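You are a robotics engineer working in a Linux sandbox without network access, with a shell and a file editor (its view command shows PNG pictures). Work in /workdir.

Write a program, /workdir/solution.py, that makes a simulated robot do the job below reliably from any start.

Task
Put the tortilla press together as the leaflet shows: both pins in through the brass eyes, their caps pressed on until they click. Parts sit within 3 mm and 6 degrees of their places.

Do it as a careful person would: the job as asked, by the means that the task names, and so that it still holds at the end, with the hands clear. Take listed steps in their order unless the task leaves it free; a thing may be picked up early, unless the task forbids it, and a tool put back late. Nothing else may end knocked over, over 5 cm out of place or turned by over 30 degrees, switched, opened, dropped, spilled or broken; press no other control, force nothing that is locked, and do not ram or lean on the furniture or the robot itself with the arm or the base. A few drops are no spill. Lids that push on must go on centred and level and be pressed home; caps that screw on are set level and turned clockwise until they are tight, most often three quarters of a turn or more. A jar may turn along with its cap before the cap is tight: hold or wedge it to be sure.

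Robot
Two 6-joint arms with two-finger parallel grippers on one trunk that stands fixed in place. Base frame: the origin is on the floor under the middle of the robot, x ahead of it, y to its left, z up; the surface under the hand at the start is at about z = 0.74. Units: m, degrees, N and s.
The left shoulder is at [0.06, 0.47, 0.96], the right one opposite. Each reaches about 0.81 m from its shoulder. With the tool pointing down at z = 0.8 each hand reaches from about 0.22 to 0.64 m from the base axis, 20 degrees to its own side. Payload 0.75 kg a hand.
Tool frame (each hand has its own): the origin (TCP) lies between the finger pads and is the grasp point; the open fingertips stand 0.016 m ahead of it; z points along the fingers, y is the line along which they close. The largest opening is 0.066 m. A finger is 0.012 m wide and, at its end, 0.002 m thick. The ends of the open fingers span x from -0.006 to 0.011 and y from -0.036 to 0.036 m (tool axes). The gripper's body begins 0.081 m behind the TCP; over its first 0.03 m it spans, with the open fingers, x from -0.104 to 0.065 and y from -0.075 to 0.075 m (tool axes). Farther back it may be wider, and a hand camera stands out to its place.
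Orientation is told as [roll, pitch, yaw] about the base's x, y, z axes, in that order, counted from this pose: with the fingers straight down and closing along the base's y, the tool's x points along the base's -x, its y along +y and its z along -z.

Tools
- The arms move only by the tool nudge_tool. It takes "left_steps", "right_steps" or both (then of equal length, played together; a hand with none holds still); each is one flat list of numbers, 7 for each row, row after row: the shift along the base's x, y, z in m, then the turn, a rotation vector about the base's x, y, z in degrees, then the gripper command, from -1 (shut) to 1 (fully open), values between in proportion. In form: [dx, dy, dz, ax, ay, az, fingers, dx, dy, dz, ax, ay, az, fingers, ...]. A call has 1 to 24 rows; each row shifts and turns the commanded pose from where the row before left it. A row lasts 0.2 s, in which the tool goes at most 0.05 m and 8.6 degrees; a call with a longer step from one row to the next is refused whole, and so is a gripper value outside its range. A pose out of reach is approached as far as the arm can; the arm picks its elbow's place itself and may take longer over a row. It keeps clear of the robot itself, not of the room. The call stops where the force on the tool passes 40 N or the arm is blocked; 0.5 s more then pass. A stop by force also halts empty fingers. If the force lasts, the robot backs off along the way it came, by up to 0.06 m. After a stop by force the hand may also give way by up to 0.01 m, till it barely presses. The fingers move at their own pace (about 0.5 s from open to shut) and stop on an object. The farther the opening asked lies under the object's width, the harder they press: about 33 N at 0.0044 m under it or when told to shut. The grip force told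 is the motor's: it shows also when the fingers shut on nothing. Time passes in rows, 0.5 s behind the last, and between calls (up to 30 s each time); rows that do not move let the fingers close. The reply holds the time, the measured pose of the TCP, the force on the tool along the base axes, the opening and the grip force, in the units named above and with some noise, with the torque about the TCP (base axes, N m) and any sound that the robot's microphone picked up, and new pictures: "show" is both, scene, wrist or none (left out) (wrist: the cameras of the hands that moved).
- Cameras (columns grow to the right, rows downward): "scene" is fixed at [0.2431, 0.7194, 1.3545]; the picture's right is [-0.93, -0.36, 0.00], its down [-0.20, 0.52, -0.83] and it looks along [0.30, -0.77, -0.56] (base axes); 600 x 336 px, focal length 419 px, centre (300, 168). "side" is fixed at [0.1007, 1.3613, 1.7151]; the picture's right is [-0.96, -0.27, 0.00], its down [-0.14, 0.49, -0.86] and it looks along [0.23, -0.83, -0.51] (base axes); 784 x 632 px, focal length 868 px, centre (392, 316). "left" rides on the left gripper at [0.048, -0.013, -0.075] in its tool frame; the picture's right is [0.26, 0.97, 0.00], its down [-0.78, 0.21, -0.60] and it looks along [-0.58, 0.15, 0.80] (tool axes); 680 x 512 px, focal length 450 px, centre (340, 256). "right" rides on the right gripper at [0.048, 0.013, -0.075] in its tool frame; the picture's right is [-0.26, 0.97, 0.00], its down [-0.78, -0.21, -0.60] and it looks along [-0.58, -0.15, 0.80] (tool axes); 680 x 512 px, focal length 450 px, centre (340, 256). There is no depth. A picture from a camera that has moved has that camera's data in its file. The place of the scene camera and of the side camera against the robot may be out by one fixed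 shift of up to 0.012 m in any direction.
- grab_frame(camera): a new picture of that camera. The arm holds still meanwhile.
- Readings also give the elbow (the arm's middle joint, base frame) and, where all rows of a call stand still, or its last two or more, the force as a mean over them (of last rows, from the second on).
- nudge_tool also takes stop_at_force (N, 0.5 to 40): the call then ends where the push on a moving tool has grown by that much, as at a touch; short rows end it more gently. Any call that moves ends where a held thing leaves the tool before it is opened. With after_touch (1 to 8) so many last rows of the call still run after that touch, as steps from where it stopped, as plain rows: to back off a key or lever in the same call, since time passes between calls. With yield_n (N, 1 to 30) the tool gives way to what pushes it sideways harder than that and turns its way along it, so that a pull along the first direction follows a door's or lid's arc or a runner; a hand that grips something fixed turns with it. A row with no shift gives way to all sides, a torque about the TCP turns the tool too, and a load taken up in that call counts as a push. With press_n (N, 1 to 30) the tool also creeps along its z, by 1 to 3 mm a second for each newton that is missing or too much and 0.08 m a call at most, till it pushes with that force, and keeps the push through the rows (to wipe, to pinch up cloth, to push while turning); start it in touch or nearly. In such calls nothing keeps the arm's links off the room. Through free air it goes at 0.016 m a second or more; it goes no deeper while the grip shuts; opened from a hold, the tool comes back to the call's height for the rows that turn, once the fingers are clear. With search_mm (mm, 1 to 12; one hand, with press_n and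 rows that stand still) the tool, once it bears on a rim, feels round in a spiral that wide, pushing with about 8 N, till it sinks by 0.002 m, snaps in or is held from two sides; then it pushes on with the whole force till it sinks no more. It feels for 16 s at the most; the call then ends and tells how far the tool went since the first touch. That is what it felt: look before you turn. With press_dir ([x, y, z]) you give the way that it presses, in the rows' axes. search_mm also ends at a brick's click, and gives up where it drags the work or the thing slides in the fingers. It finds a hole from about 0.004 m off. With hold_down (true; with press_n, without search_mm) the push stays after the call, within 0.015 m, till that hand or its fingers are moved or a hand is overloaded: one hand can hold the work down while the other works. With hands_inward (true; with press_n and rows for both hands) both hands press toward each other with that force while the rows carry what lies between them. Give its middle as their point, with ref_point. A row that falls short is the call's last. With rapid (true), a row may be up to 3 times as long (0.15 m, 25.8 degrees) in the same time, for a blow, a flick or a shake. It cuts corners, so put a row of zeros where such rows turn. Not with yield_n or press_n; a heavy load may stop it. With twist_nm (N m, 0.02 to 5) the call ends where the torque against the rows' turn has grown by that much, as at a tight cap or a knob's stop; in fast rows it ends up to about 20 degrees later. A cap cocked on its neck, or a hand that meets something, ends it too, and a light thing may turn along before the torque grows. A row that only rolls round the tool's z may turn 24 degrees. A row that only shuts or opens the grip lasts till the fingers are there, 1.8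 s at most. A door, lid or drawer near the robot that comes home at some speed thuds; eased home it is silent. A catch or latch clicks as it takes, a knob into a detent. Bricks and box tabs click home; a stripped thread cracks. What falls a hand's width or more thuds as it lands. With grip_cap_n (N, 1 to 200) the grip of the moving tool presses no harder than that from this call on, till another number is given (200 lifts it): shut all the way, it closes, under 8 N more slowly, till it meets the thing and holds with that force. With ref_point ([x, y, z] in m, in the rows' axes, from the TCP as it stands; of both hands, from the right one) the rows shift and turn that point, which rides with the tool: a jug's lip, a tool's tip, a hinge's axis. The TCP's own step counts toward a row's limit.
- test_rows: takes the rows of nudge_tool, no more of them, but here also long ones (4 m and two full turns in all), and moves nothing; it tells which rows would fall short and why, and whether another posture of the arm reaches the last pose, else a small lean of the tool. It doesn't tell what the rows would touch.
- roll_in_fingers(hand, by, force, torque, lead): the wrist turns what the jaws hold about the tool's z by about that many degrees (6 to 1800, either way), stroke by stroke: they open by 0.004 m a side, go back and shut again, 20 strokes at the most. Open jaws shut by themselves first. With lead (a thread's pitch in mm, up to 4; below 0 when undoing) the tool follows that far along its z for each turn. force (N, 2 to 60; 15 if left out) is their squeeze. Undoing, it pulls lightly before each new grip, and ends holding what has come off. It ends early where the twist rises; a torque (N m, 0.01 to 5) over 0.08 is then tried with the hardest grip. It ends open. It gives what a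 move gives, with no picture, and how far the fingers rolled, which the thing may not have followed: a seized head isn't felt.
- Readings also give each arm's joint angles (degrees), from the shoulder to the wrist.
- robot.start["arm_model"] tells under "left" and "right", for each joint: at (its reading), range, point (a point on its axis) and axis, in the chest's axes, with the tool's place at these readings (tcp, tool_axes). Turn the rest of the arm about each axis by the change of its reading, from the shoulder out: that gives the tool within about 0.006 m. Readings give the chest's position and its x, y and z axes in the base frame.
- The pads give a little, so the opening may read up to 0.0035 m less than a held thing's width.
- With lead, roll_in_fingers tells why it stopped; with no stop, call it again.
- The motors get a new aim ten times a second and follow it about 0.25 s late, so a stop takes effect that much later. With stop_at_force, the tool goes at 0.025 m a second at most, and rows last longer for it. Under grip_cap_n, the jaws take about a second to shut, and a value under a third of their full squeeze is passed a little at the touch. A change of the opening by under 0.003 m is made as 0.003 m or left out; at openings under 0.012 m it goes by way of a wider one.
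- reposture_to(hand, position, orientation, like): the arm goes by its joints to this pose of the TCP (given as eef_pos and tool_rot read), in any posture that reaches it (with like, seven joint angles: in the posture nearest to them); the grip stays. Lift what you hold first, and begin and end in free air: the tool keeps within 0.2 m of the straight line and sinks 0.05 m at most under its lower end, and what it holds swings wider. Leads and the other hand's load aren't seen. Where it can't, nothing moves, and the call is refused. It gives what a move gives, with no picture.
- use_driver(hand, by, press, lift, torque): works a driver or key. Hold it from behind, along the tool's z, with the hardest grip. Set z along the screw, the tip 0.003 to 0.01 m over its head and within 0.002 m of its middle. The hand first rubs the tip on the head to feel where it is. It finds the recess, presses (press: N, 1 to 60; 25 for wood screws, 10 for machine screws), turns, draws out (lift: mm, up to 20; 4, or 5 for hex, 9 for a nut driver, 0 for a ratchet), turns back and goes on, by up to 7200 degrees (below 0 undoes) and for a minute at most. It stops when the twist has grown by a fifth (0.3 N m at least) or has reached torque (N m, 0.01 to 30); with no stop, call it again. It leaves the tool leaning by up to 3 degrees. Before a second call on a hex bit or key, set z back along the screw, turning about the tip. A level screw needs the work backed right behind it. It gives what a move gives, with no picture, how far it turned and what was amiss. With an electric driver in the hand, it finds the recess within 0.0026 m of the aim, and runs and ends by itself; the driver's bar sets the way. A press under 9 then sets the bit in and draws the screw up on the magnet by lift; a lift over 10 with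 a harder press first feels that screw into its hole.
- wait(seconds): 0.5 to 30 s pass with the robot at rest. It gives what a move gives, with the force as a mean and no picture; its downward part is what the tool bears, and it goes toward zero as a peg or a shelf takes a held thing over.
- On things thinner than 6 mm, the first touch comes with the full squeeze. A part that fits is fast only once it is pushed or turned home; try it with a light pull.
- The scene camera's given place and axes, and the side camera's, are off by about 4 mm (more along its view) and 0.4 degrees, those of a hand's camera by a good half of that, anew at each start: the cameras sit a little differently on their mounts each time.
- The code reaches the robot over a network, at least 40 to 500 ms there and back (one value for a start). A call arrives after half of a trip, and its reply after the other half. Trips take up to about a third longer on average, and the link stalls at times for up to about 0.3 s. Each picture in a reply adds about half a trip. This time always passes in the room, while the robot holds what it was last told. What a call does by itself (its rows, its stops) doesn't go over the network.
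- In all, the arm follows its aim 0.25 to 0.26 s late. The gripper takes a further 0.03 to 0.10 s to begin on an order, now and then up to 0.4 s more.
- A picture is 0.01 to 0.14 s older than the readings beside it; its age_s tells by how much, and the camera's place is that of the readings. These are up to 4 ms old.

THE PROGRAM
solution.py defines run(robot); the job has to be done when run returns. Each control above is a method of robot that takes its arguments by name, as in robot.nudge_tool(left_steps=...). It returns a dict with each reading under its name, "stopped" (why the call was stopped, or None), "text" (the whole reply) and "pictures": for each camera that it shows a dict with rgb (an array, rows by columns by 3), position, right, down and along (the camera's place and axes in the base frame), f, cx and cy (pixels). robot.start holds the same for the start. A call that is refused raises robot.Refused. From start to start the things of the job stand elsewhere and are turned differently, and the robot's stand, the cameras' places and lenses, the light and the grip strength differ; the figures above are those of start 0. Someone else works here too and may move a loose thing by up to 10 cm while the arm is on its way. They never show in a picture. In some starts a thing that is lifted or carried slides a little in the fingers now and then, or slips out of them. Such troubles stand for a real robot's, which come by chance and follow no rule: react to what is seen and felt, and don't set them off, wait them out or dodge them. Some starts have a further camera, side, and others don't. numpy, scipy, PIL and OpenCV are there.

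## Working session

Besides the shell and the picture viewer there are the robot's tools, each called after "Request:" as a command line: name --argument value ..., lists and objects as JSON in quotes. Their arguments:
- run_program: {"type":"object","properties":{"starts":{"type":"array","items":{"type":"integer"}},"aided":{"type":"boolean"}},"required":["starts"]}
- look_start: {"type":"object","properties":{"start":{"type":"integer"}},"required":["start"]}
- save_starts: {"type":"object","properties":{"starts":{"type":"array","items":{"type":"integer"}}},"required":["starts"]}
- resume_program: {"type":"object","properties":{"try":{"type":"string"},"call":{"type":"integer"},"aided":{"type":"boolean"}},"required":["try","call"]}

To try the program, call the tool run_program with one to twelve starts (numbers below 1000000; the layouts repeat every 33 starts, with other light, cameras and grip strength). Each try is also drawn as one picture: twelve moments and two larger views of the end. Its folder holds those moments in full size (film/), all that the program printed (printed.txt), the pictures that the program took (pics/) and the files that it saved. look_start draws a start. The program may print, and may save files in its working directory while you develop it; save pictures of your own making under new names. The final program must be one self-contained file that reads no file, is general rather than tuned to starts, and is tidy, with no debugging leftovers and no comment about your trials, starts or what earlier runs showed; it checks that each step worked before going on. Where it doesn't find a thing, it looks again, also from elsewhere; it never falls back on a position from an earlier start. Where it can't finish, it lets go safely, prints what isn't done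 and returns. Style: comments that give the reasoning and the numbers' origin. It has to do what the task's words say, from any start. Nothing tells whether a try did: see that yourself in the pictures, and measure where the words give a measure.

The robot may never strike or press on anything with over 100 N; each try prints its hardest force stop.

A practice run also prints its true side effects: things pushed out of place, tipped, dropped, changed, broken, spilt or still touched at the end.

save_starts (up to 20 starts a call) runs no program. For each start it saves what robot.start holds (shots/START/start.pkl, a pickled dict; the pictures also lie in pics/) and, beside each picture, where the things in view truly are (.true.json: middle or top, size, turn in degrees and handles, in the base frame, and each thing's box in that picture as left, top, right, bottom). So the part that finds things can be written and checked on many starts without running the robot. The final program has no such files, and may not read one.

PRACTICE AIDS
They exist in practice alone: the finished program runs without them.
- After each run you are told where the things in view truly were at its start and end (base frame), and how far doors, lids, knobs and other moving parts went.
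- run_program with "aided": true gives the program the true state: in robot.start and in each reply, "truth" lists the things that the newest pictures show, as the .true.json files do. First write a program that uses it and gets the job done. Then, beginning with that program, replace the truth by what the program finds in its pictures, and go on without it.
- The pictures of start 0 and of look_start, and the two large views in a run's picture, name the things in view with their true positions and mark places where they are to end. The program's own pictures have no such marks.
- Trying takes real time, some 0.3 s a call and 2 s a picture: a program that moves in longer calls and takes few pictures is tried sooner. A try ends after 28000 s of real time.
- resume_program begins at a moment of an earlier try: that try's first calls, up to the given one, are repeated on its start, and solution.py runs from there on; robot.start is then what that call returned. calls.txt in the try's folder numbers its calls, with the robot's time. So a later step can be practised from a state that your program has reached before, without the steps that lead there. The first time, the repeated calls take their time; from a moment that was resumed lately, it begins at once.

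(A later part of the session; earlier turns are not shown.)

```bash
cd /workdir && cat src/65_grasp.py src/60_plan.py
```

```text
class Seat:
    """A part's place in the press, and the straight way into it.

    `poses` are the part's equally good poses in the host's frame. The part comes in against the
    direction `out`; its point `lead` meets the mouth when it has `mouth` mm still to go. A fork
    has its back in the direction `wall`.
    """

    def __init__(self, name, things, host, poses, out, mouth, lead, wall=np.zeros(3)):
        self.name, self.things, self.host, self.poses = name, things, host, np.reshape(poses, (-1, 4, 4))
        self.out, self.mouth, self.lead, self.wall = out, mouth, np.array(lead, float), wall
        self.round = len(self.poses) > 2
        self.part = None                # the part that has been seen to sit there

    def nearest(self, T):
        """The one of the poses that is most like T, in the host's frame."""
        return self.poses[np.einsum("ij,nij->n", (inverse(self.host.pose) @ T)[:3, :3], self.poses[:, :3, :3]).argmax()]

    def misfit(self, thing, point=None):
        """How far a point of a thing, if none is given the leading one, is from its place along the host's axes,
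        and how far the thing is turned."""
        T, wanted = inverse(self.host.pose) @ thing.pose, self.nearest(thing.pose)
        angle = angle_between(T[:3, 0], X) if self.round else length(difference(T, wanted)[3:])
        point = self.lead if point is None else point
        return apply(T, point) - apply(wanted, point), angle

    def holds(self, thing):
        """The task allows 3 mm and 6 degrees; a little is kept in hand for the picture's error."""
        # Of a fitted pin only the head shows. That tells little of its lean, which the bores see to anyway.
        miss, angle = self.misfit(thing, (0, 0, 0) if self.round else None)
        if thing.fits:
            # A picture tells distance only to about 2 per cent.
            camera = max(thing.fits, key=lambda fit: fit.size * fit.quality).picture.camera
            sight = (thing.pose - camera.pose)[:3, 3] @ self.host.pose[:3, :3]
            miss -= sight * np.clip(miss @ sight / (sight @ sight), -0.02, 0.02)
        # A part can be off only toward the seat's open sides; any other way, it is the picture that errs.
        loose = length(np.maximum([miss @ self.out, -miss @ self.wall], 0))
        return thing.placed and loose < 2.6 and length(miss) < 7 and angle < (12 if self.round else 5.5)

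    def swing(self):
        """How far the fitted bar's middle is off the press's middle line."""
        return abs(apply(inverse(self.host.pose) @ self.part.pose, self.part.middle)[0])

    def depth(self, thing, aside=3.0):
        """How far a thing is in the mouth, if it is in line with it."""
        miss, angle = self.misfit(thing)
        in_line = thing.placed and length(np.cross(miss, self.out)) < aside and angle < 25 and miss @ self.out > -6
        return self.mouth - miss @ self.out if in_line else -np.inf

    def tool_pose(self, thing, wanted, left):
        """Where the hand is when the part that it holds has `left` mm to go to the pose `wanted`."""
        return self.host.pose @ shift(*self.out * left) @ wanted @ inverse(thing.local)

    @property
    def outward(self):
        return self.host.pose[:3, :3] @ self.out


def seats_of(world):
    """The seats in the leaflet's order."""
    base, rolls = world.base, turn("x", np.arange(0, 360, 7.5))

    def pin_and_cap(name, bore):
        return [Seat(name + " pin", world.pins, base, bore @ shift(CHEEK + 10) @ rolls, X, -TIP - 10, (TIP, 0, 0)),
                Seat(name + " cap", world.caps, base, bore @ shift(-CHEEK - 10.7) @ rolls, -X, 11.3, (10, 0, 0))]

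    return [Seat("top plate", [world.plate], base, PLATE_SEAT, Z, 24, (0, 0, 28), Y),
            *pin_and_cap("hinge", HINGE),
            Seat("wear block", [world.block], world.plate, SOCKET @ turn("z", [0, 180]), Z, 12, (0, 0, -12)),
            Seat("lever", [world.lever], base, FULCRUM @ turn("y", [0, 180]), Z, 26, (0, 0, 0), -Y),
            *pin_and_cap("lever", FULCRUM)]


@functools.lru_cache(maxsize=None)
def grasps(kind):
    """Tool poses in a thing's frame, with the width held and what speaks against fitting the part so held."""
    rows = []
    for (grip, width, depth), tilt, flip in itertools.product(GRIPS[kind], np.arange(0, 360, 7.5), (0, 180)):
        lean = abs(wrap(2 * tilt)) / 2
        # The corners of the fingertips, 11 mm apart, stay 2 mm short of what the thing lies on.
        beyond = min((depth - 2 - 5.5 * np.sin(lean * RAD)) / max(np.cos(lean * RAD), 0.3), 10)
        G = grip @ turn("y", 180 + tilt) @ turn("z", flip) @ shift(-PINCH[0], 0, beyond - 16)
        if width == 16 and G[1, 2] * grip[1, 3] > 0.1:
            continue                        # a finger would shut on the block's peg
        if kind == "cap" and abs(G[0, 1]) > 0.5:
            cost = np.inf                   # a finger covers its hole
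        elif kind in ("pin", "cap"):
            # Leaning back from the fork leaves room for the other hand, and lets the camera sight along the pin.
            ahead = grip[:3, 0] @ G[:3, :3]
            pitch = np.arctan2(ahead[2], -ahead[0]) / RAD
            cost = ((pitch - (38 if kind == "pin" else 46)) / 16) ** 2 if 10 < pitch < 65 else np.inf
        else:
            cost = (lean / 70) ** 2 + length(grip[:3, 3] - GRIPS[kind][0][0][:3, 3]) / 50
            if kind != "block" and G[1, 0] * grip[1, 3] < 0:
                cost += 0.4                 # the hand's camera looks away from the round end
            if width == 40:
                cost += 1.0                 # held by its ends, the block can slip along the watcher's line of sight
        rows.append((G, width, cost))
    return tuple(map(np.array, zip(*rows)))


def resting_places(world, thing, rests):
    """Poses in which a thing could be set down: on the board, or on the top plate if it is small."""
    # On the board a thing may overhang, so long as its middle stays well inside the edge.
    surfaces = [(world.board, shift(z=12), (308, 132), 22)]
    if thing.small and world.plate.parent is world.base:
        surfaces += [(world.plate, shift(x, -103, 16), (12, 60), 12) for x in (-50, 50)]
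    places = []
    for (under, surface, half, step), rest in itertools.product(surfaces, rests):
        x, y, yaw = grid(*(range(-h, h + 1, step) for h in half), range(0, 360, 30)).T
        T = under.pose @ surface @ shift(x, y) @ turn("z", yaw) @ shift(*-apply(rest, thing.middle)[:2]) @ rest
        others = world.bodies([thing, world.board, under]) + [(under.solids[1:], under.pose)] + world.reserved
        T = T[gap(apply(T, [thing.middle]), others) > 20]
        if thing.kind == "pin":
            ends = apply(shift(z=-14) @ T, [[0, 0, 0], [TIP, 0, 0]])
            T = T[(gap(ends[:, :, None], [under.body]) < -2).all(1)]
        for stride in (15, 2):
            T = T[gap(apply(T, thing.skin[::stride]), others, 14) > 13]
        places.append(T)
    return np.concatenate(places)


def exposure(world, thing, places):
    """What speaks against these resting places: near the board's edge a thing might come to fall off the table."""
    outermost = (abs(apply(inverse(world.board.pose) @ places, thing.skin[::5])[..., :2]) - (340, 165)).max((1, 2))
    return np.maximum(outermost + 40, 0) / 80


def backed_off(tool, distance):
    """The pose from which the hand comes at a grasp: along its fingers, and a little from above."""
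    return pose(tool[..., :3, :3], tool[..., :3, 3] + distance * unit(0.35 * Z - tool[..., :3, 2]))


def opening_for(arm, tool, width, bodies):
    """The widest of a few openings with which the hand can come to a grasp and leave it, or None."""
    q = arm.joints_for(np.array([backed_off(tool, d) for d in (0, 12, 30, 60)]))
    openings = width + 24, width + 15, width + 8
    return next((w for w in openings if clearance(arm, q, bodies, w, False, 4).min() > 0.3), None)


def easiest(arm, tools, widths, costs, bodies):
    """Of these grasps in the room, the number and the cost of the easiest that the hand has room for."""
    costs = costs + strain(arm.joints_for(tools), 2) + strain(arm.joints_for(backed_off(tools, 60)), 2)
    for i in np.argsort(costs)[:min(150, np.isfinite(costs).sum())]:
        if opening_for(arm, tools[i], widths[i], bodies):
            return i, costs[i]
    return None, np.inf


def spare_place(arm):
    """Where the arm can most easily set down what it holds."""
    thing = arm.held
    places = resting_places(arm.world, thing, RESTS[thing.kind][:3])
    tools = places @ inverse(thing.local)
    costs = travel(arm.joints, arm.joints_for(tools)) / 500 + 4 * tools[:, 2, 1] ** 2
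    costs += exposure(arm.world, thing, places)
    best, _ = easiest(arm, tools, np.full(len(tools), round(arm.width)), costs, obstacles(arm, other_arm=False))
    if best is None:
        raise Trouble(f"there is no room for the {thing.kind}")
    return places[best]


class Transfer:
    """The first move of the easiest way to bring a thing to its seat, by way of up to two resting places.

    Gives the arm, the grasp, the width held and either the resting `place` or, if the thing can go
    straight to its seat, None there. What lies too far off or too near something else is approached
    with a `skew`, and is tipped square by the fingers as they shut. With a `base_pose`, the thing is
    only put out of the way of the base, which is going to be slid there.
    """

    LEANS = np.array([0, -12, 12, -24, 24])
    SKEWS = shift(*PINCH) @ shift(z=-20 * abs(np.sin(LEANS * RAD))) @ turn("x", LEANS) @ shift(*-PINCH)

    def __init__(self, world, thing, seat, base_pose=None):
        self.world, self.thing, self.seat, self.arms = world, thing, seat, world.arms
        arms, self.later = world.arms, base_pose is not None
        self.tools, self.widths, fitting = grasps(thing.kind)
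        host = seat.host.pose
        self.coming = []
        if self.later:
            host = base_pose if seat.host is world.base else base_pose @ PLATE_SEAT
            self.coming = [(world.base.solids, base_pose), (world.plate.solids, base_pose @ PLATE_SEAT)]
        self.out = host[:3, :3] @ seat.out
        rests = [RESTS[thing.kind][i] for i in {"pin": [1], "block": [1, 2], "lever": [0, 1]}.get(thing.kind, [0])]
        self.poses = [np.array([thing.pose] * len(self.SKEWS)), host @ seat.poses, resting_places(world, thing, rests)]
        self.tables = [np.hstack([self.costs(arm, poses, stage) for arm in arms])
                       for stage, poses in enumerate(self.poses)]
        self.tables[0] += abs(self.LEANS[:, None]) / 4
        self.tables[1] += np.tile(fitting, len(arms))
        self.tables[2] += exposure(world, thing, self.poses[2])[:, None] / 2
        # Testing for room is slow, so only the best way's steps are tested, until one way passes.
        has_room = functools.lru_cache(maxsize=None)(self.has_room)
        for _ in range(400):
            steps = self.best_way()
            blocked = next((step for step in steps if not has_room(*step)), None)
            if blocked is None:
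                break
            self.tables[blocked[0]][blocked[1:]] = np.inf
        if blocked or not steps:
            raise Trouble(f"no hand can bring the {thing.kind} to its place")
        hand, grasp = divmod(steps[0][2], len(self.tools))
        self.arm, self.grasp, self.width = arms[hand], self.tools[grasp], self.widths[grasp]
        self.place = self.poses[2][steps[2][1]] if len(steps) > 2 else None
        self.skew = self.SKEWS[steps[0][1]]

    def costs(self, arm, poses, stage):
        """The strain of each grasp at each pose; stage 0 is where the thing lies, 1 its seat, 2 a resting place."""
        up = poses[:, 2, :3]
        # What lies loose is taken with the fingers closing level, or they would roll it over.
        slant = abs(up @ self.tools[:, :3, 1].T)
        usable = (up @ self.tools[:, :3, 2].T < -0.45) & (slant < (0.85 if stage == 1 else slant.min(initial=1) + 0.25))
        if stage == 1 and self.thing is self.world.lever:
            usable |= slant > 0.85              # one that lay on its side goes in with the hand level
        tools = poses[np.nonzero(usable)[0]] @ self.tools[np.nonzero(usable)[1]]
        if stage == 0:
            tools = tools @ self.SKEWS[np.nonzero(usable)[0]]
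        before = shift(*self.out * (self.seat.mouth + 15)) @ tools if stage == 1 else backed_off(tools, 60)
        table = np.full(usable.shape, np.inf, np.float32)
        q = arm.joints_for(np.array([tools, before]))
        table[usable] = strain(q, 5 if stage else 1).sum(0) + tools[:, 2, 1] ** 2
        return table

    def best_way(self):
        """The cheapest way's steps as (stage, pose, hand and grasp): the two ends, then the resting places."""
        starts, seats, rests = self.tables
        start, end = starts.min(0), seats.min(0)

        def way(cost, first, last, *stops):
            ends = [(0, starts[:, first].argmin(), first), (1, seats[:, last].argmin(), last)]
            return cost, ends + [(2, *stop) for stop in stops]

        def cheapest(extra):
            columns = np.r_[np.nonzero(np.isfinite(extra))[0], 0]
            sums = rests[:, columns] + extra[columns]
            return sums.min(1) + 2, columns[sums.argmin(1)]        # setting a thing down counts as 2

        ways = [way(np.inf if self.later else (start + end).min(), *[(start + end).argmin()] * 2)]
        if ways[0][0] > 2 and len(rests):
            (there, first), (onward, last) = cheapest(start), cheapest(end)
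            a = (there + onward).argmin()
            ways.append(way(there[a] + onward[a] - 2, first[a], last[a], (a, first[a]), (a, last[a])))
            if min(ways[0][0], ways[1][0]) > 6:
                into, out_of = rests + there[:, None], rests + onward[:, None]
                middle = (into.min(0) + out_of.min(0)).argmin()
                a, b = into[:, middle].argmin(), out_of[:, middle].argmin()
                ways.append(way(into[a, middle] + out_of[b, middle], first[a], last[b],
                                (a, first[a]), (a, middle), (b, middle), (b, last[b])))
        cost, steps = min(ways, key=lambda found: found[0])
        return steps if np.isfinite(cost) else []

    def has_room(self, stage, row, column):
        hand, grasp = divmod(column, len(self.tools))
        arm, T, width = self.arms[hand], self.poses[stage][row], self.widths[grasp]
        bodies = obstacles(arm, [self.thing], other_arm=False) + [(self.thing.solids, T)]
        tool = T @ self.tools[grasp] @ self.SKEWS[0 if stage else row]
        if stage == 2 and clearance(arm, arm.joints_for(tool), self.coming, width + 15, False) < 6:
            return False
        if stage == 1 and self.later:
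            return True
        if stage == 1:
            q = arm.joints_for(shift(*np.outer(self.out, np.linspace(0, self.seat.mouth + 15, 4))) @ tool)
            if clearance(arm, q, bodies[:-1], width, False, 4).min() < 0.3:
                return False
        return opening_for(arm, tool, width, bodies) is not None


def slid(start, goal, shares, early=0.0):
    """Poses of the base on its way over the board; with `early` above 0 it turns before it shifts."""
    shares = np.asarray(shares, float)
    bow = early * shares * (1 - shares)
    x, y = (start[:2, 3] + np.multiply.outer(shares - bow, goal[:2, 3] - start[:2, 3])).T
    angles = (shares + bow) * wrap(yaw_of(goal) - yaw_of(start))
    return shift(x, y, start[2, 3]) @ turn("z", angles) @ pose(start[:3, :3])


def awkwardness(T):
    """What speaks against working on the base at this pose.

    The shoulders are 940 mm apart, so both hands get at the farther fork with ease only if it is
    about midway between them and at most 520 mm ahead, with its bore running across.
    """
    x, y, _ = max((T @ HINGE)[:3, 3], (T @ FULCRUM)[:3, 3], key=lambda point: point[0])
    return (max(x - 520, 0) / 35) ** 2 + (y / 35) ** 2 + ((abs(yaw_of(T)) - 90) / 12) ** 2


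def working_place(world):
    """Where to slide the base: the pose, how early to turn it, and the loose things that are in the way."""
    start, options = world.base.pose, []
    loose = [thing for thing in world.things if thing.known and thing.loose and thing is not world.base]
    # The base's middle stays 65 mm inside the board's edge, so that it cannot tip.
    nearest = world.board.pose[0, 3] - 100
    for x, y, yaw, early in itertools.product((420, 440, 460), (-40, -20, 0, 20, 40), (-90, 90), (0, -1, 1)):
        goal = shift(max(x, nearest), y, start[2, 3]) @ turn("z", yaw)
        swept = inverse(slid(start, goal, np.linspace(0.1, 1, 10), early))

        def room(thing, frames):
            return (abs(apply(frames @ thing.pose, thing.skin)[..., :2]) - (90, 125)).max(-1).min()

        # Beside the finished press, a finger needs 17 mm to get down to what lies there.
        in_way = [thing for thing in loose
                  if room(thing, swept) < min(14, room(thing, inverse(start)) - 1) or room(thing, swept[-1]) < 23]
        cost = awkwardness(goal) + 0.6 * len(in_way) + (wrap(yaw - yaw_of(start)) / 75) ** 2 + 0.1 * abs(early)
        cost += 3 * (yaw > 0)               # with the eyes to the left, both pins and both caps have to change hands
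        options.append((cost, goal, early, in_way))
    return min(options, key=lambda option: option[0])[1:]


def drag_grip(world, goal, early):
    """The arm, grasp and width by which to slide the base, and its poses as far as that arm can take it."""
    way = slid(world.base.pose, goal, np.linspace(0, 1, 13), early)
    tools, widths, _ = grasps("base")
    options = []
    for arm, (G, width) in itertools.product(world.arms, zip(tools, widths)):
        if G[2, 2] < -0.6:
            strains = np.maximum.accumulate(strain(arm.joints_for(way @ G), 4))
            for last in (4, 8, 12):
                # The base follows the fork that has farther to go more willingly.
                moved = length((way[last] @ G - way[0] @ G)[:3, 3])
                options.append((strains[last] - last / 6 - moved / 40, arm, G, width, way[:last + 1]))
    for cost, arm, G, width, poses in sorted(options, key=lambda option: option[0]):
        bodies = obstacles(arm, [world.base], other_arm=False)
        if np.isfinite(cost + strain(arm.joints_for(backed_off(poses[[0, -1]] @ G, 60))).sum()) \
                and all(opening_for(arm, T @ G, width, bodies + [(world.base.solids, T)]) for T in poses[::4]):
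            return arm, G, width, poses
    raise Trouble("no hand can get at the base")


# ---------------------------------------------------------------------------------- planning

# Inside the joints' ranges, and away from the straight elbow and wrist, where the robot's own
# inverse kinematics would not follow the joint commands.
LOWEST = np.array([-60, -60, 29, -150, 14, -168])
HIGHEST = np.array([100, 70, 160, 150, 120, 168])
GROUND = ([box(WOOD, (-500, 1500), (-1500, 1500), (TABLE - 200, TABLE))], shift())
STAND = ([box(GREY, (-500, 170), (-800, 800), (0, 845))], shift())
# Beyond the board's ends stand things of other jobs, which have no models: the hands stay above them.
CLUTTER = [box(GREY, (side * 500, side * 1100), (-250, 500), (0, 150)) for side in (-1, 1)]


def strain(q, spare=0):
    """What speaks against a posture: 0 for an easy one, infinite for one without so many degrees to spare."""
    edge = np.minimum(q - LOWEST, HIGHEST - q)
    return np.where((edge > spare).all(-1), (np.maximum(1 - edge / 22, 0) ** 2).sum(-1), np.inf)


def obstacles(arm, without=(), other_arm=True):
    """What an arm has to keep off. For a tall thing that is not yet found, that is wherever it could be."""
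    world = arm.world
    bodies = world.bodies([arm.held, *without]) + [GROUND, STAND]
    if world.board.known:
        bodies.append((CLUTTER, world.board.pose))
    if not (world.board.known and world.base.known):
        bodies.append((GROUND[0], shift(z=150)))
    if not world.leaflet.known:
        behind = world.board.pose[0, 3] + 290 if world.board.known else 680
        bodies += [(MODELS["leaflet"], shift(behind, y, TABLE) @ turn("z", -90)) for y in (-400, 0, 400)]
    return bodies + (arm.other.bodies() if other_arm else [])


def clearance(arm, q, bodies, width=None, load=True, limit=40.0):
    """How near the hand, its wrist and its load come to the bodies, for each posture."""
    points = skin_of((arm.fingers if width is None else fingers(width)) + PALM)
    if load and arm.held:
        points = np.vstack([points, apply(arm.held.local, arm.held.skin)])
    _, fore, tool = arm.linkage.links(q)
    points = np.concatenate([apply(tool @ arm.tool.local, points), apply(fore, FOREARM[1].skin[::3])], -2)
    return gap(points, bodies, limit)


def travel(a, b):
    """Roughly how far the hand goes between two postures."""
    return length((b - a) * (9, 9, 7, 4, 4.5, 3))


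def route(arm, goal, margin):
    """Postures to pass on the way to the goal, or None. The way leads over things."""
    bodies, start = obstacles(arm), arm.joints
    ends = clearance(arm, np.array([start, goal]), bodies)

    def above(q):
        tool = links(arm.side, q)[2]
        home = unit((60, -470 * arm.side, 0) - tool[:3, 3] * (1, 1, 0))
        lifts = np.array([(45, 0), (40, 40), (100, 15), (100, 100), (180, 60), (200, 170)]) @ np.array([Z, home])
        return [q, q + (0, -13, 5, 0, 0, 0), *joints_for(arm.side, shift(*lifts.T) @ tool)]

    @functools.lru_cache(maxsize=None)
    def is_free(a, b):
        a, b = np.array(a), np.array(b)
        q = np.linspace(a, b, int(travel(a, b) / 18) + 2)
        # The margin may shrink only toward an end that is itself close to something.
        need = np.minimum(ends[0] + travel(start, q) * margin / 220, ends[1] + travel(goal, q) * margin / 220) - 2
        inside = (b > np.minimum(LOWEST, start) - 3).all() and (b < np.maximum(HIGHEST, start) + 1).all()
        return inside and (clearance(arm, q, bodies) >= np.minimum(need, margin)).all()

    ways = [[start, a, b, goal] for a in above(start) for b in above(goal)]
    detours = np.random.default_rng(0).normal((0, -25, 20, 0, 0, 0), (18, 15, 20, 25, 25, 40), (len(ways), 6))
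    ways += [[start, a, (a + b) / 2 + detour, b, goal] for (_, a, b, _), detour in zip(ways, detours)]
    for way in sorted(ways, key=lambda way: travel(np.array(way[:-1]), np.array(way[1:])).sum()):
        if all(is_free(tuple(a), tuple(b)) for a, b in zip(way, way[1:])):
            return way[1:]
    return None


def viewpoints(arm, points, distances, facing, subject):
    """Postures from which the hand's camera sees the points from one of the sides `facing`, the best
    first, and what speaks against the best."""
    rng, count = np.random.default_rng(1), 6000
    target = points.mean(0)
    swing = np.arctan2(target[1] + 470 * arm.side, target[0] - 60) / RAD
    tool = (turn("z", swing) @ turn("y", rng.uniform(95, 200, count)) @ turn("x", rng.uniform(-50, 50, count))
            @ turn("z", rng.uniform(-160, 160, count)))
    # The fingers fill the picture's lower corners, so the target goes above its middle.
    sight = unit(np.c_[rng.uniform(-0.25, 0.25, count), rng.uniform(-0.3, -0.1, count), np.ones(count)])
    camera = tool @ arm.camera.local
    away = -np.einsum("nij,nj->ni", camera[:, :3, :3], sight)
    distance = rng.uniform(*distances, count)
    tool[:, :3, 3] = target + away * distance[:, None] - camera[:, :3, 3]
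    q, askew = arm.joints_for(tool), angle_between(away, np.reshape(facing, (-1, 1, 3))).min(0) / 55
    cost = 2 * askew ** 2 + strain(q) + travel(arm.joints, q) / 2000 + distance / distances[1]
    cost[askew >= 1] = np.inf
    order, best = np.argsort(cost)[:np.isfinite(cost).sum()], np.zeros(0, int)
    while len(order) and len(best) < 50:
        some, order = order[:200], order[200:]
        best = np.r_[best, some[clearance(arm, q[some], obstacles(arm)) > 30]][:50]
    scene = arm.world.bodies([subject]) + arm.other.bodies()
    for i in best:
        back = inverse(tool[i] @ arm.camera.local)
        seen = apply(back, points)
        own = [(fingers(OPEN)[:2], tool[i])]
        shown = cast([(solids, back @ T) for solids, T in scene + own], unit(seen))[0] > length(seen) - 3
        shown &= (abs(seen[:, :2]) < (0.72, 0.53) * seen[:, 2:]).all(1)
        cost[i] += 5 * (1 - shown.mean())
    return q[best[np.argsort(cost[best])]], cost[best].min(initial=np.inf)
```

```bash
cd /workdir && ls runs | tail -14; dev/f 021_122 0 9999 | cut -c1-150 | tail -40; cat runs/021_start122/printed.txt | tail -12
```

```text
020_start76
020_start79
021_start100
021_start101
021_start103
021_start105
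021_start108
021_start109
021_start110
021_start112
021_start113
021_start120
021_start122
021_start124
 157 plan 20 left z [0.6 0 -0.8] x [-0.8 -0 -0.6] place None
 170 seen [170] bas:l78/85 pla:l77/188 pin:l76/153 | top plate [-0.4 0.2 -0.3] 0.3 | lever pin [-6.2 39.6 -0.6] 89.4 slip [-0.1 -0.2 -1.4 0 -0.3 0 ]
 173 seen [173] bas:l68/124 pla:l72/51 pin:l53/151 | top plate [-0.2 0.1 -0.5] 0.3 | hinge pin [96.7 0.2 0.3] 0.5 slip [-0.2 -0.2 -0.8 0.1 -0.4 -0 ]
 181 seen [181] bas:l69/140 pla:l70/58 pin:l53/152 | top plate [-0.2 0.2 -0.5] 0.3 | hinge pin [76.4 -0.2 -1.8] 0.2 slip [-0 -0.2 -1 0.2 -0.3 -0 ]
 194 seen [194] bas:l71/155 pla:l74/37 pin:l47/141 | top plate [-0.1 0.1 -0.5] 0.3 | hinge pin [65.2 0.3 -0.4] 0.2 slip [0 -0.2 -1.1 0.2 -0.3 -0 ]
 203 seen [203] bas:l70/137 pla:l71/45 pin:l44/133 | top plate [0.1 0.2 -0.6] 0.3 | hinge pin [39 -0.6 0.1] 0.1 slip [0.1 -0.2 -1.2 0.2 -0.5 -0 ]
 209 seen [209] bas:l53/83 pla:l48/45 pin:l54/127 | top plate [-0 0 -0.4] 0.2 | hinge pin [15.4 -0.4 -0.1] 0.3 slip [0 -0.2 -1.2 0.1 -0.7 0 ]
 217 seen [217] bas:l59/104 pla:l52/39 pin:l66/128 | top plate [-0 0.2 -0.4] 0.2 | hinge pin [0.7 -0.4 -0.5] 0.4 slip [0.1 -0.2 -1.3 -0 -0.8 0.1]
 223 find cap True [397.4 233.2 762.1] -92 [-0 -0 1.] [(86, 97)]
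 223 plan 20 left z [-0.5 0 -0.9] x [-0.9 0 0.5] place (array([397.6, -58.8, 801.6]), 2)
 233 seen [233] cap:l76/88 slip [0.4 0.1 -0.3 -0 -0.1 -0.3]
 236 seen [236] bas:l88/143 pla:l84/187 cap:l84/88 | top plate [-0.1 0.2 -0.4] 0.2 slip [0.4 0 -0.4 0.2 -0.2 -0.1]
 248 find cap True [397 -61.3 804 ] 2 [0 -0 1.] [(87, 75)]
 248 plan 20 right z [0.7 0 -0.7] x [-0.7 -0 -0.7] place None
 262 seen [262] bas:r84/57 pla:r71/98 cap:r79/134 | top plate [-0.1 0.3 -0.2] 0.3 slip [0.4 0.1 -0.4 -0.2 0.2 0.4]
 264 seen [264] bas:l47/115 pla:l79/135 pin:l69/123 | top plate [-0.1 0.4 -0.2] 0.3 | hinge pin [1 0.6 0 ] 0.8 slip [0.4 0.1 -0.4 -0.2 0.2 0.4]
 267 seen [267] bas:l52/117 pla:l63/75 pin:l71/159 | top plate [-0 0.5 -0.1] 0.3 | hinge pin [0.9 0.7 -0.1] 0.9 slip [0.4 0.1 -0.3 -0.2 0.2 0.4]
 277 seen [277] bas:r63/76 pla:r77/53 cap:r64/137 | top plate [-0.2 0.4 -0.2] 0.3 | hinge cap [-30.3 -1.7 -3 ] 0.6 slip [-0.6 -0 0.9 -0 -0.3 0 ] slip 
 285 seen [285] bas:r69/75 pla:r66/65 cap:r73/148 | top plate [-0.2 0.4 -0.1] 0.3 | hinge cap [-14.5 1.1 0 ] 0.6 slip [-0.6 -0 0.9 -0 -0.3 -0 ] slip [
 296 seen [296] bas:r73/84 pla:r71/66 cap:r67/149 | top plate [-0.2 0.3 -0.1] 0.3 | hinge cap [-2.8 0.5 0.2] 0.0 slip [-0.6 -0 0.9 -0 -0.3 -0 ] slip [
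 300 TEXT nudge_tool ['heard: snap']
 312 find block True [697.7 -142.8 752 ] 13 [-1 -0 0.] [(57, 46), (78, 57)]
 312 plan 40 right z [0.7 0.2 -0.7] x [-0.7 -0.2 -0.7] place (array([417.1, 51.5, 804.2]), -4)
 315 TROUBLE the block has moved
 320 find block True [763.4 -155.7 766.2] 15 [0 0 1.] [(50, 13)]
 331 find block True [771.9 -162.7 751.8] 9 [-1 -0 0.] [(73, 50), (78, 59)]
 331 TROUBLE no hand can bring the block to its place
 348 find block True [772.2 -161.8 751.5] 16 [-1 0 0.] [(71, 55), (76, 55)]
 348 TROUBLE no hand can bring the block to its place
 365 find block True [772.5 -162 751.3] 20 [-1 0 0.] [(71, 55), (78, 55)]
 365 TROUBLE no hand can bring the block to its place
 382 find block True [772.5 -162 751.2] 18 [-1 0 0.] [(71, 55), (77, 55)]
 382 TROUBLE no hand can bring the block to its place
 399 find block True [772.6 -162.3 751.1] 16 [-1 0 0.] [(72, 55), (76, 55)]
 399 TROUBLE no hand can bring the block to its place
 416 find block True [772.6 -162.2 751.1] 16 [-1 0 0.] [(72, 57), (78, 55)]
 416 TROUBLE no hand can bring the block to its place
 433 find block True [772.2 -162.4 751.1] 9 [-1 -0 0.] [(71, 55), (78, 56)]
 433 TROUBLE no hand can bring the block to its place

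Trouble: the block has moved.
Trouble: no hand can bring the block to its place.
Trouble: no hand can bring the block to its place.
Trouble: no hand can bring the block to its place.
Trouble: no hand can bring the block to its place.
Trouble: no hand can bring the block to its place.
Trouble: no hand can bring the block to its place.
Trouble: no hand can bring the block to its place.
Not done: wear block, lever, lever pin, lever cap.
```

```bash
cd /workdir && cat src/80_job.py src/85_job.py
```

```text
# ------------------------------------------------------------------------ looking and handling

EMPTY = 5.0                             # fingers closer than this hold nothing


class Worker(Rig):
    """Finds things, picks them up and sets them down."""

    def __init__(self, robot):
        super().__init__(robot)
        self.fixed = [Camera(self.world, name, None, camera_pose(data), spread_of(8, 0.4))
                      for name, data in robot.start["pictures"].items() if name in ("scene", "side")]
        self.earlier = Camera(self.world, "earlier", None, shift(), np.zeros(6))

    def picture(self, camera):
        return Picture(camera, self.robot.grab_frame(camera=camera.name)["pictures"][camera.name])

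    def keep(self, picture):
        """Ties a hand's picture to where it was taken, so that it stays of use when the hand moves on."""
        self.earlier.restart(picture.camera, shift(), np.zeros(6))
        self.earlier.attach(None)
        self.earlier.grey, picture.camera = picture.camera.grey, self.earlier

    def look(self, arms, *things):
        pictures = [self.picture(arm.camera) for arm in arms]
        self.world.observe(pictures, [self.world.base, self.world.plate, *things], things)
        return pictures

    def park(self, *arms):
        for arm in arms:
            if travel(arm.joints, PARKED) > 60:
                self.go(arm, [PARKED])

    def watch(self, arms, points, distances, facing=Z, subject=None):
        """Takes the one of the arms that gets the better view to where it sees the points."""
        views = {arm: viewpoints(arm, points, distances, facing, subject) for arm in arms}
        arm = min(arms, key=lambda arm: views[arm][1])
        arm.opening = OPEN
        self.go(arm, views[arm][0])
        return arm

    def take_stock(self, pictures):
        """Checks on everything that the pictures should show, and looks in them for what is missing."""
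        world = self.world
        for picture in pictures:
            picture.camera.balance(picture)
        things = [thing for thing in world.things if not thing.small or pictures[0].camera not in self.fixed]
        world.observe(pictures, things, [thing for thing in things if thing.loose])
        for thing in things:
            if thing.loose and thing.missed:
                world.lose(thing)
        for thing in things:
            # A pin's head looks just like a cap, so the pins have to be known first.
            needed = [] if thing in world.things[:3] else world.pins if thing.kind == "cap" else [world.board]
            if (thing.astray or not thing.known) and all(other.known for other in needed):
                world.find(thing, pictures)

    def survey(self):
        """Looks over the work from afar, which also calibrates both arms, and then piece by piece if need be."""
        world = self.world
        self.park(*self.arms)
        self.take_stock([self.picture(camera) for camera in self.fixed])
        wide = [(side * x, 20, (125, 170), (380, 520)) for side in (1, -1) for x in (50, 215)]
        close = [(side * x, y, (80, 90), (230, 330)) for side in (1, -1) for x in (70, 210, 350) for y in (-110, 110)]
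        for number, (x, y, half, distances) in enumerate(wide + close):
            if number >= len(wide) and not world.missing():
                return
            arm = self.arms[x > 0]
            middle = world.board.pose if world.board.known else shift(480, 0, TABLE) @ turn("z", -90)
            self.park(arm.other)
            patch = grid(*np.outer(half, np.linspace(-1, 1, 5)), [20])
            self.watch([arm], apply(middle @ shift(x, y), patch), distances)
            picture = self.picture(arm.camera)
            arm.see_fingers(picture)
            self.take_stock([picture])

    def view(self, thing, facing):
        """Takes a close picture of a thing with whichever hand is better placed for it."""
        points = apply(thing.pose, thing.skin[::len(thing.skin) // 15])
        near = 130 + 0.6 * np.ptp(thing.skin, axis=0).max()
        arm = self.watch([arm for arm in self.arms if not arm.held], points, (near, near + 90), facing, thing)
        return self.picture(arm.camera)

    def inspect(self, thing):
        """Looks at a thing from close by. A loose one is found afresh, as its two ends can now be told apart."""
        world, middle = self.world, apply(thing.pose, thing.middle)
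        across = 0.8 * (thing.kind in ("cap", "lever")) * unit(thing.pose[:3, 0] * (1, 1, 0))
        pictures, facing = [], [Z + across, Z - across]
        for second in (False, True):
            pictures.append(self.view(thing, facing))
            landmarks = [other for other in world.things[:3] if not other.fallen]
            world.observe(pictures[-1:], landmarks + [thing] * bool(thing.parent), [thing])
            # From one side alone, the block's ways of lying look alike, and a fallen thing's height is unsure.
            telling = second or not (thing.fallen or thing is world.block)
            if thing.seen or (telling and world.find(thing, pictures, nearby=True) and (second or not thing.ambiguous)):
                return
            sides = apply(turn("z", range(0, 360, 30)), (1.3, 0, 1))
            other = angle_between(sides, pictures[0].camera.pose[:3, 3] - middle) > 50
            facing = sides[other & (abs(sides @ across) >= length(across))]
            if not second:
                self.keep(pictures[0])
        world.lose(thing)
        raise Trouble(f"the {thing.kind} is not where it was")

    def seize(self, arm, thing, grasp, width, tolerance=1.2):
        """Shuts the hand on a thing, aiming by the hand's own camera on the way."""
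        opening = opening_for(arm, thing.pose @ grasp, width, obstacles(arm, other_arm=False)) or width + 8
        arm.opening = min(opening, OPEN)
        self.go(arm, [arm.joints_for(backed_off(thing.pose @ grasp, 60))])
        for distance in (24, 0):
            self.look([arm], thing)
            if not thing.seen or length(difference(thing.pose @ grasp, arm.tool.pose)[3:]) > 25:
                raise Trouble(f"the {thing.kind} has moved")
            self.settle(arm, backed_off(thing.pose @ grasp, distance), tolerance)
        self.grip(arm, 0)
        # The pads give, so the opening reads up to 3.5 mm under the width; on a slant it reads more.
        if not width - 5 < arm.width < width + 6:
            raise Trouble(f"the {thing.kind} is not in the fingers")

    def pick(self, move):
        arm, thing = move.arm, move.thing
        self.park(arm.other)
        self.seize(arm, thing, move.grasp @ move.skew, move.width)
        self.hold(arm, thing, move.grasp)
        self.slide(arm, [shift(z=50) @ arm.tool.pose, shift(z=20) @ backed_off(arm.tool.pose, 35)])
        self.check_hold(arm)

    def hold(self, arm, thing, grasp):
        """From now on the thing goes with the hand, whose pads have centred and squared it."""
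        arm.held, thing.fallen = thing, False
        thing.attach(arm.tool)
        thing.local = aligned(thing.local, grasp[:3, 1], Y, apply(grasp, PINCH))
        thing.loosen((1, 3, 1, 3, 2, 3), grasp @ shift(*PINCH))
        A = adjoint(inverse(grasp @ shift(*PINCH)))
        information = A.T @ np.diag(np.array([99, 0.5, 99, 1.5, 99, 1.5]) ** -2.0) @ A
        self.world.measure(thing, arm.tool, information, information @ twist_of(inverse(grasp @ thing.local)))

    def sees_load(self, arm, *watchers):
        """Looks how the held thing lies in the fingers now."""
        thing = arm.held
        if arm.width < EMPTY:
            raise Trouble(f"the {thing.kind} has slipped out of the fingers")
        thing.jolt(0.12)
        pictures = self.look([arm, *watchers], thing)
        if not thing.seen:
            self.world.find_in_hand(thing, pictures[0])
        return thing.seen

    def check_hold(self, arm, *watchers):
        """What hangs by the very fingertips has to be set down and taken again."""
        thing = arm.held
        if not self.sees_load(arm, *watchers) or gap(PINCH[None], [(thing.solids, thing.local)]) > -1:
            raise Trouble(f"the {thing.kind} has slipped in the fingers")

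    def let_go(self, arm, host=None):
        thing = arm.held
        self.relax(arm)
        if thing:
            thing.attach(host)
            thing.loosen(spread_of(1, 1.5), shift(*thing.middle))
        arm.held = None
        width = round(arm.width)
        self.grip(arm, opening_for(arm, arm.tool.pose, width, obstacles(arm, [thing], other_arm=False)) or width + 12)
        tool = arm.tool.pose
        self.slide(arm, [backed_off(tool, 60), shift(z=45) @ tool, backed_off(tool, 20), tool])

    def put_down(self, arm, place):
        thing = arm.held
        self.go(arm, [arm.joints_for(shift(z=40) @ place @ inverse(thing.local))])
        height = 6 if self.sees_load(arm) else 40
        above = shift(z=height) @ place @ inverse(thing.local)
        self.settle(arm, above, 2)
        self.creep(arm, above, -Z, height + 8, 1)
        self.let_go(arm)

    def fetch(self, thing, seat):
        """Gets a thing into a hand that can bring it to its seat, by way of resting places if need be."""
        for _ in range(4):
            self.inspect(thing)
            move = Transfer(self.world, thing, seat)
            self.pick(move)
            if move.place is None:
                return move.arm
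            self.put_down(move.arm, move.place)
        raise Trouble(f"the {thing.kind} cannot be got into the right grip")

    def free_grasp(self, thing, T):
        """The free hand that can most easily grip a thing at pose T, with the grasp and the width held."""
        tools, widths, fitting = grasps(thing.kind)
        costs = fitting + (T @ tools)[:, 2, 1] ** 2
        options = [(*easiest(arm, T @ tools, widths, costs, obstacles(arm, other_arm=False)), arm)
                   for arm in self.arms if not arm.held]
        best, _, arm = min(options, key=lambda option: option[1])
        if best is None:
            raise Trouble(f"no hand can get at the {thing.kind}")
        return arm, tools[best], widths[best]

    def retake(self, thing):
        """Takes hold of a pin or cap that is already on its way into its seat."""
        arm, grasp, width = self.free_grasp(thing, thing.pose)
        self.seize(arm, thing, grasp, width)
        self.hold(arm, thing, grasp)
        return arm


# ----------------------------------------------------------------------------------- the job

ATTEMPTS = 8                            # for each part
GENTLE = 2.4                            # N: a part slides in with about 1, the whole press slides away with 4
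ENTERED = 3.5                           # a part this far in its seat is past the chamfers


class Job(Worker):
    """Fits the parts. After any trouble it frees the hands, looks round afresh and carries on."""

    def __init__(self, robot):
        super().__init__(robot)
        self.seats = seats_of(self.world)

    def position_base(self):
        """Slides the base to where both hands can work on it, having first cleared its way."""
        world, base = self.world, self.world.base
        goal, early, in_way = working_place(world)
        if awkwardness(base.pose) < awkwardness(goal) + (3 if self.seats[0].part else 1.5):
            return
        world.reserved = [(base.solids[:1], T) for T in slid(base.pose, goal, np.linspace(0, 1, 7), early)]
        for thing in reversed(in_way):
            self.inspect(thing)
            move = Transfer(world, thing, next(seat for seat in self.seats if thing in seat.things), goal)
            self.pick(move)
            self.put_down(move.arm, move.place)
        world.reserved = []
        for _ in range(5):
            arm, grasp, width, poses = drag_grip(world, goal, early)
            self.park(arm.other)
            self.seize(arm, base, grasp, width)
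            self.drag(arm, poses)
            self.let_go(arm)
            self.inspect(base)
            if awkwardness(base.pose) < awkwardness(goal) + 0.8:
                break

    def drag(self, arm, poses):
        """Leads the gripped base through the poses, leaning the soft arm against the drag that it feels."""
        base = self.world.base
        grasp, rest = inverse(base.pose) @ arm.tool.pose, arm.force
        for T in [*poses[1:], poses[-1], poses[-1]]:
            self.slide(arm, T @ grasp, 5, 0.8 * (rest - arm.force) * (1, 1, 0))
        base.restart(None, slid(base.pose, arm.tool.pose @ inverse(grasp), 1.0), (3, 3, 0.5, 0.5, 0.5, 3))

    def present(self, arm, seat, poses):
        """Brings the held part to just before its seat, and returns the one of the poses that it chose for it."""
        thing = arm.held
        # The plate clears the tall fork by only 3 mm, so it waits a little way off, over the low one.
        aside = np.array([0, 12, 14]) * (thing is self.world.plate)
        tools = seat.host.pose @ poses @ inverse(thing.local)
        offsets = np.outer((0, seat.mouth / 2, seat.mouth + 20), seat.out) + np.outer((0, 0, 1), aside)
        q = arm.joints_for(shift(*seat.host.pose[:3, :3] @ offsets.T)[:, None] @ tools)
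        costs = strain(q).sum(0) + tools[:, 2, 1] ** 2
        bodies = obstacles(arm, other_arm=False)
        for i in np.argsort(costs)[:np.isfinite(costs).sum()]:
            if clearance(arm, q[:, i], bodies, load=False).min() > -1.5:
                self.go(arm, [q[-1, i]])
                return poses[i]
        raise Trouble(f"the {thing.kind} lies badly in the fingers")

    def aim(self, arm, seat, wanted, watchers):
        """Lines the held part up 3 mm before the mouth, and returns the tool's pose for that."""
        thing = arm.held
        for _ in range(6):
            self.check_hold(arm, *watchers)
            if not (seat.host.seen or self.world.base.seen):
                raise Trouble("the press has moved")
            before = seat.tool_pose(thing, wanted, seat.mouth + 3)
            lead = apply(thing.local, seat.lead)
            miss = apply(before, lead) - apply(arm.tool.pose, lead)
            across = miss - seat.outward * (miss @ seat.outward)
            if length(difference(before, arm.tool.pose)[3:]) > 12:
                self.present(arm, seat, wanted[None])       # it has swung in the fingers, so the hand needs a new way
            elif length(across) > 7:
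                self.slide(arm, shift(*across) @ arm.tool.pose, 6)      # coming in on a slant, it could catch
            else:
                self.settle(arm, before, 0.5, lead, seat.outward)
            if length(miss) < 2.5:
                break
        return before

    def enter(self, arm, seat, wanted, watchers, offsets):
        """Tries the held part in the mouth; where it does not go in, tries again a little aside."""
        thing = arm.held
        for offset in offsets:
            before = self.aim(arm, seat, shift(*offset) @ wanted, watchers)
            self.creep(arm, before, -seat.outward, 10, GENTLE)
            self.check_hold(arm, *watchers)
            if seat.depth(thing) > ENTERED:
                return
            self.slide(arm, before, 3, NO_PUSH)
        raise Trouble(f"the {thing.kind} does not go in")

    def confirm(self, seat, thing, arms):
        """Counts a part as fitted once a picture shows it in its seat, with the hands off."""
        self.look(arms, thing)
        if not (thing.seen and seat.holds(thing)):
            self.inspect(thing)
        if not seat.holds(thing):
            raise Trouble(f"the {seat.name} is not home")
        seat.part = thing

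    def oversee(self, arm, points, lean):
        """Has the free hand watch these points from its own side, if it can get a view of them."""
        try:
            return [self.watch([arm.other], points, (140, 280), Z - lean * arm.other.side * Y, arm.held)]
        except Trouble:
            return []

    def fit_bar(self, seat, thing):
        """Lowers the plate's tongue or the lever's end into its fork."""
        arm = self.fetch(thing, seat)
        bore = apply(seat.poses[0], seat.lead)
        wanted = self.present(arm, seat, seat.poses)
        watchers = self.oversee(arm, apply(seat.host.pose, bore + grid((-31, -13, 13, 31), (-10, 10), (14, 30))), 0.2)
        self.enter(arm, seat, wanted, watchers, np.outer((0, 0, 0.7, -0.7, 1.4, -1.4), X) - 1.2 * seat.wall)
        self.creep(arm, arm.tool.pose, -Z, 30, GENTLE)
        self.check_hold(arm, *watchers)
        # With its round end against the fork's back wall, its bore is in line with the eye.
        self.creep(arm, arm.tool.pose, seat.host.pose[:3, :3] @ seat.wall, 5, 1)
        self.let_go(arm, seat.host)
        self.confirm(seat, thing, [arm, *watchers])

    def fit_block(self, seat, thing):
        arm = self.fetch(thing, seat)
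        wanted = self.present(arm, seat, seat.poses)
        watchers = self.oversee(arm, apply(seat.host.pose @ wanted, grid((-6, 6), (-6, 6), (2, 8))), 2)
        self.enter(arm, seat, wanted, watchers, spiral(Z, 0.3, 8))
        self.creep(arm, arm.tool.pose, -Z, 14, 5)
        self.let_go(arm, seat.host)
        self.confirm(seat, thing, [arm, *watchers])

    def fit_pin(self, seat, thing):
        if seat.depth(thing) > ENTERED:
            arm = self.retake(thing)
        else:
            arm = self.fetch(thing, seat)
            self.enter(arm, seat, self.present(arm, seat, seat.poses), [], spiral(X, 1.0, 6))
        # The press may slide away before the hand, so only pictures tell whether the pin really goes in.
        before, left = np.inf, seat.mouth - seat.depth(thing, 10)
        while 1.5 < left < before - 1:
            start = seat.tool_pose(thing, seat.nearest(thing.pose), left)
            self.creep(arm, start, -seat.outward, min(left + 1, 24), GENTLE, 4)
            self.check_hold(arm)
            before, left = left, seat.mouth - seat.depth(thing, 10)
        if left > 12:
            self.previous(seat).part = None
            raise Trouble("the pin sticks, so the part that it is to hold has to be set again")
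        self.let_go(arm, seat.host)
        self.confirm(seat, thing, [arm])

    def fit_cap(self, seat, thing):
        entered = seat.depth(thing) > ENTERED
        arm = self.retake(thing) if entered else self.fetch(thing, seat)
        # The pin slides freely and the press is light, so the other hand holds the pin's head against the push.
        brace = self.retake(self.previous(seat).part)
        self.creep(brace, brace.tool.pose, seat.outward, 3, 0)
        if not entered:
            self.enter(arm, seat, self.present(arm, seat, seat.poses), [], spiral(X, 0.8, 6))
        if not self.squeeze(arm, brace, -seat.outward):
            # If it has clicked at some other time, it withstands a light pull.
            self.creep(arm, arm.tool.pose, seat.outward, 12, 4, 4)
            self.check_hold(arm)
            if not seat.holds(thing):
                raise Trouble("the cap has not clicked")
        seat.part = thing
        self.let_go(arm, seat.host)
        self.let_go(brace, seat.host)

    def previous(self, seat):
        return self.seats[self.seats.index(seat) - 1]

    def fill(self, seat):
        """Fits the nearest free part of the right kind."""
        rivals = [other for other in self.seats if other is not seat and other.things is seat.things]
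        free = [thing for thing in seat.things
                if thing.placed and not any(thing is other.part or other.depth(thing, 12) > 0 for other in rivals)]
        if not free:
            raise Trouble(f"the {seat.name} is not to be seen")
        thing = min(free, key=lambda thing: length(seat.misfit(thing)[0]))
        if thing.parent:
            self.inspect(thing)
        {"pin": self.fit_pin, "cap": self.fit_cap, "block": self.fit_block}.get(thing.kind, self.fit_bar)(seat, thing)

    def review(self):
        """Looks at the finished press from both sides, and closely at any part that neither view bears out."""
        base, doubtful = self.world.base, self.seats
        parts = [seat.part for seat in self.seats if seat.part]
        for side in (1, -1):
            self.park(*self.arms)
            self.world.observe([self.view(base, Z + side * base.pose[:3, 0])], [base, *parts], parts)
            doubtful = [seat for seat in doubtful if seat.part and not (seat.part.seen and seat.holds(seat.part))]
        for seat in doubtful:
            thing, seat.part = seat.part, None
            self.confirm(seat, thing, [])

    def straighten(self, seat):
        """Centres a bar that has swung aside on its pin, by shutting the fingers over the press's middle line."""
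        thing = seat.part
        wanted = seat.host.pose @ seat.nearest(thing.pose)
        self.park(*self.arms)
        arm, grasp, width = self.free_grasp(thing, wanted)
        self.seize(arm, thing, inverse(thing.pose) @ wanted @ grasp, width, 0.5)
        thing.local = seat.nearest(thing.pose)
        thing.loosen((1, 0.3, 0.3, 0.2, 0.5, 1.5))
        self.let_go(arm)

    def free_hand(self, arm):
        """After trouble: leaves a part in its seat if it is home or fast, and otherwise sets it down."""
        thing = arm.held
        seat = next((seat for seat in self.seats if thing in seat.things and seat.depth(thing, 12) > -10), None)
        if seat and thing is not seat.part and arm.width >= EMPTY:
            with contextlib.suppress(Trouble):          # at full stretch the arm has to leave by a curve
                self.creep(arm, arm.tool.pose, seat.outward, seat.depth(thing, 12) + 15, 4, 5)
                self.sees_load(arm)
        if seat and (thing is seat.part or seat.depth(thing, 6) > ENTERED):
            self.let_go(arm, seat.host)
        elif thing and arm.width >= EMPTY:
            self.put_down(arm, spare_place(arm))
        elif arm.opening == 0:
            if thing:
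                self.world.lose(thing)
            arm.held = None
            self.let_go(arm)

    def free_hands(self):
        # A hand that steadies a fitted pin lets go last.
        for arm in sorted(self.arms, key=lambda arm: any(arm.held is seat.part for seat in self.seats)):
            self.free_hand(arm)

    def assemble(self):
        """Carries on from the last part that is fitted."""
        self.free_hands()
        self.survey()
        if not (self.world.base.known and self.world.board.known):
            raise Trouble("the base and its board are not to be seen")
        for seat in reversed(list(itertools.takewhile(lambda seat: not seat.part, reversed(self.seats)))):
            self.position_base()
            self.fill(seat)
        for _ in range(4):
            self.review()
            swung = [seat for seat in self.seats if seat.part and not seat.part.small and seat.swing() > 1.7]
            if not swung:
                return
            self.straighten(swung[0])
        print(f"The {swung[0].name} may sit a little aside.")

    def give_up(self, arm):
        """Lowers whatever is still held onto what is under it, and takes the hand away."""
        if arm.held:
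            self.creep(arm, arm.tool.pose, -Z, 150, 1, 5)
            self.let_go(arm)
        self.park(arm)

    def finish(self):
        """Ends with both hands open and clear, whatever has happened."""
        for step in (self.free_hands, *(functools.partial(self.give_up, arm) for arm in self.arms)):
            try:
                step()
            except (Trouble, self.robot.Refused) as trouble:
                print(f"Could not clear the hands: {trouble}.")
        missing = [seat.name for seat in self.seats if not seat.part]
        print("Not done: " + ", ".join(missing) + "." if missing else "The press is assembled.")


def run(robot):
    job, troubles = Job(robot), collections.Counter()
    while ATTEMPTS not in troubles.values():
        try:
            job.assemble()
            break
        except (Trouble, robot.Refused) as trouble:
            print(f"Trouble: {trouble}.")
            troubles[sum(seat.part is None for seat in job.seats)] += 1
    job.finish()
```

```bash
cd /workdir && W=220 dev/tr 021_start122 308 321 all; sed -n 308,322p runs/021_start122/calls.txt | cut -c1-160; ls runs/021_start122 | grep -E 'o3[0-3]'; ls runs/021_start122/film
```

```text
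 309 seen [309] bas:r87/64 boa:r85/88 
 309 keep
 309 watch block
 312 seen [312] boa:r74/83 
 312 find block True [697.7 -142.8 752.] 13 [-1 -0 0.] [(57, 46), (78, 57)]
 312 plan 40 right z [0.7 0.2 -0.7] x [-0.7 -0.2 -0.7] place (array([417.1, 51.5, 804.2]), -4)
 312 pick
 313 seize right block [-12 0 2.]
 315 seen [315] blo:r3/77 
 315 TROUBLE the block has moved
 315 assemble
 315 free_hand left
 315 free_hand right
 315 survey
 318 seen [317, 318] bas:s73/53,s84/26 pla:s92/42 boa:s87/75,s83/192 lev:s82/51 lea:s75/161,s74/261 | top plate [-0.2 0.3 -0.1] 0.3
 318 watch
 320 seen [320] bas:r67/170 pla:r82/140 boa:r79/137 lea:r78/58 blo:r1/25 pin:r62/62 | top plate [-0.2 0.2 -0.1] 0.3
 320 find block True [763.4 -155.7 766.2] 15 [0 0 1.] [(50, 13)]
 320 watch
308 591.4 s nudge_tool
309 591.5 s grab_frame
310 597.4 s nudge_tool
311 599.0 s nudge_tool
312 599.2 s grab_frame
313 611.1 s nudge_tool
314 613.4 s nudge_tool
315 613.5 s grab_frame
316 618.2 s nudge_tool
317 618.4 s grab_frame
318 618.6 s grab_frame
319 623.8 s nudge_tool
320 624.0 s grab_frame
321 630.0 s nudge_tool
322 630.2 s grab_frame
o309.jpg
o312.jpg
o315.jpg
o317.jpg
o318.jpg
o320.jpg
o322.jpg
o325.jpg
o327.jpg
o329.jpg
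o331.jpg
o334.jpg
o335.jpg
o337.jpg
o339.jpg
00_0s.png
01_42s.png
02_85s.png
03_145s.png
04_210s.png
05_293s.png
06_409s.png
07_566s.png
08_718s.png
09_821s.png
10_880s.png
11_978s.png
```

```bash
cd /workdir && dev/mo 021_122 2 0.8 309 312 315 331
```

```text
(no output)
```

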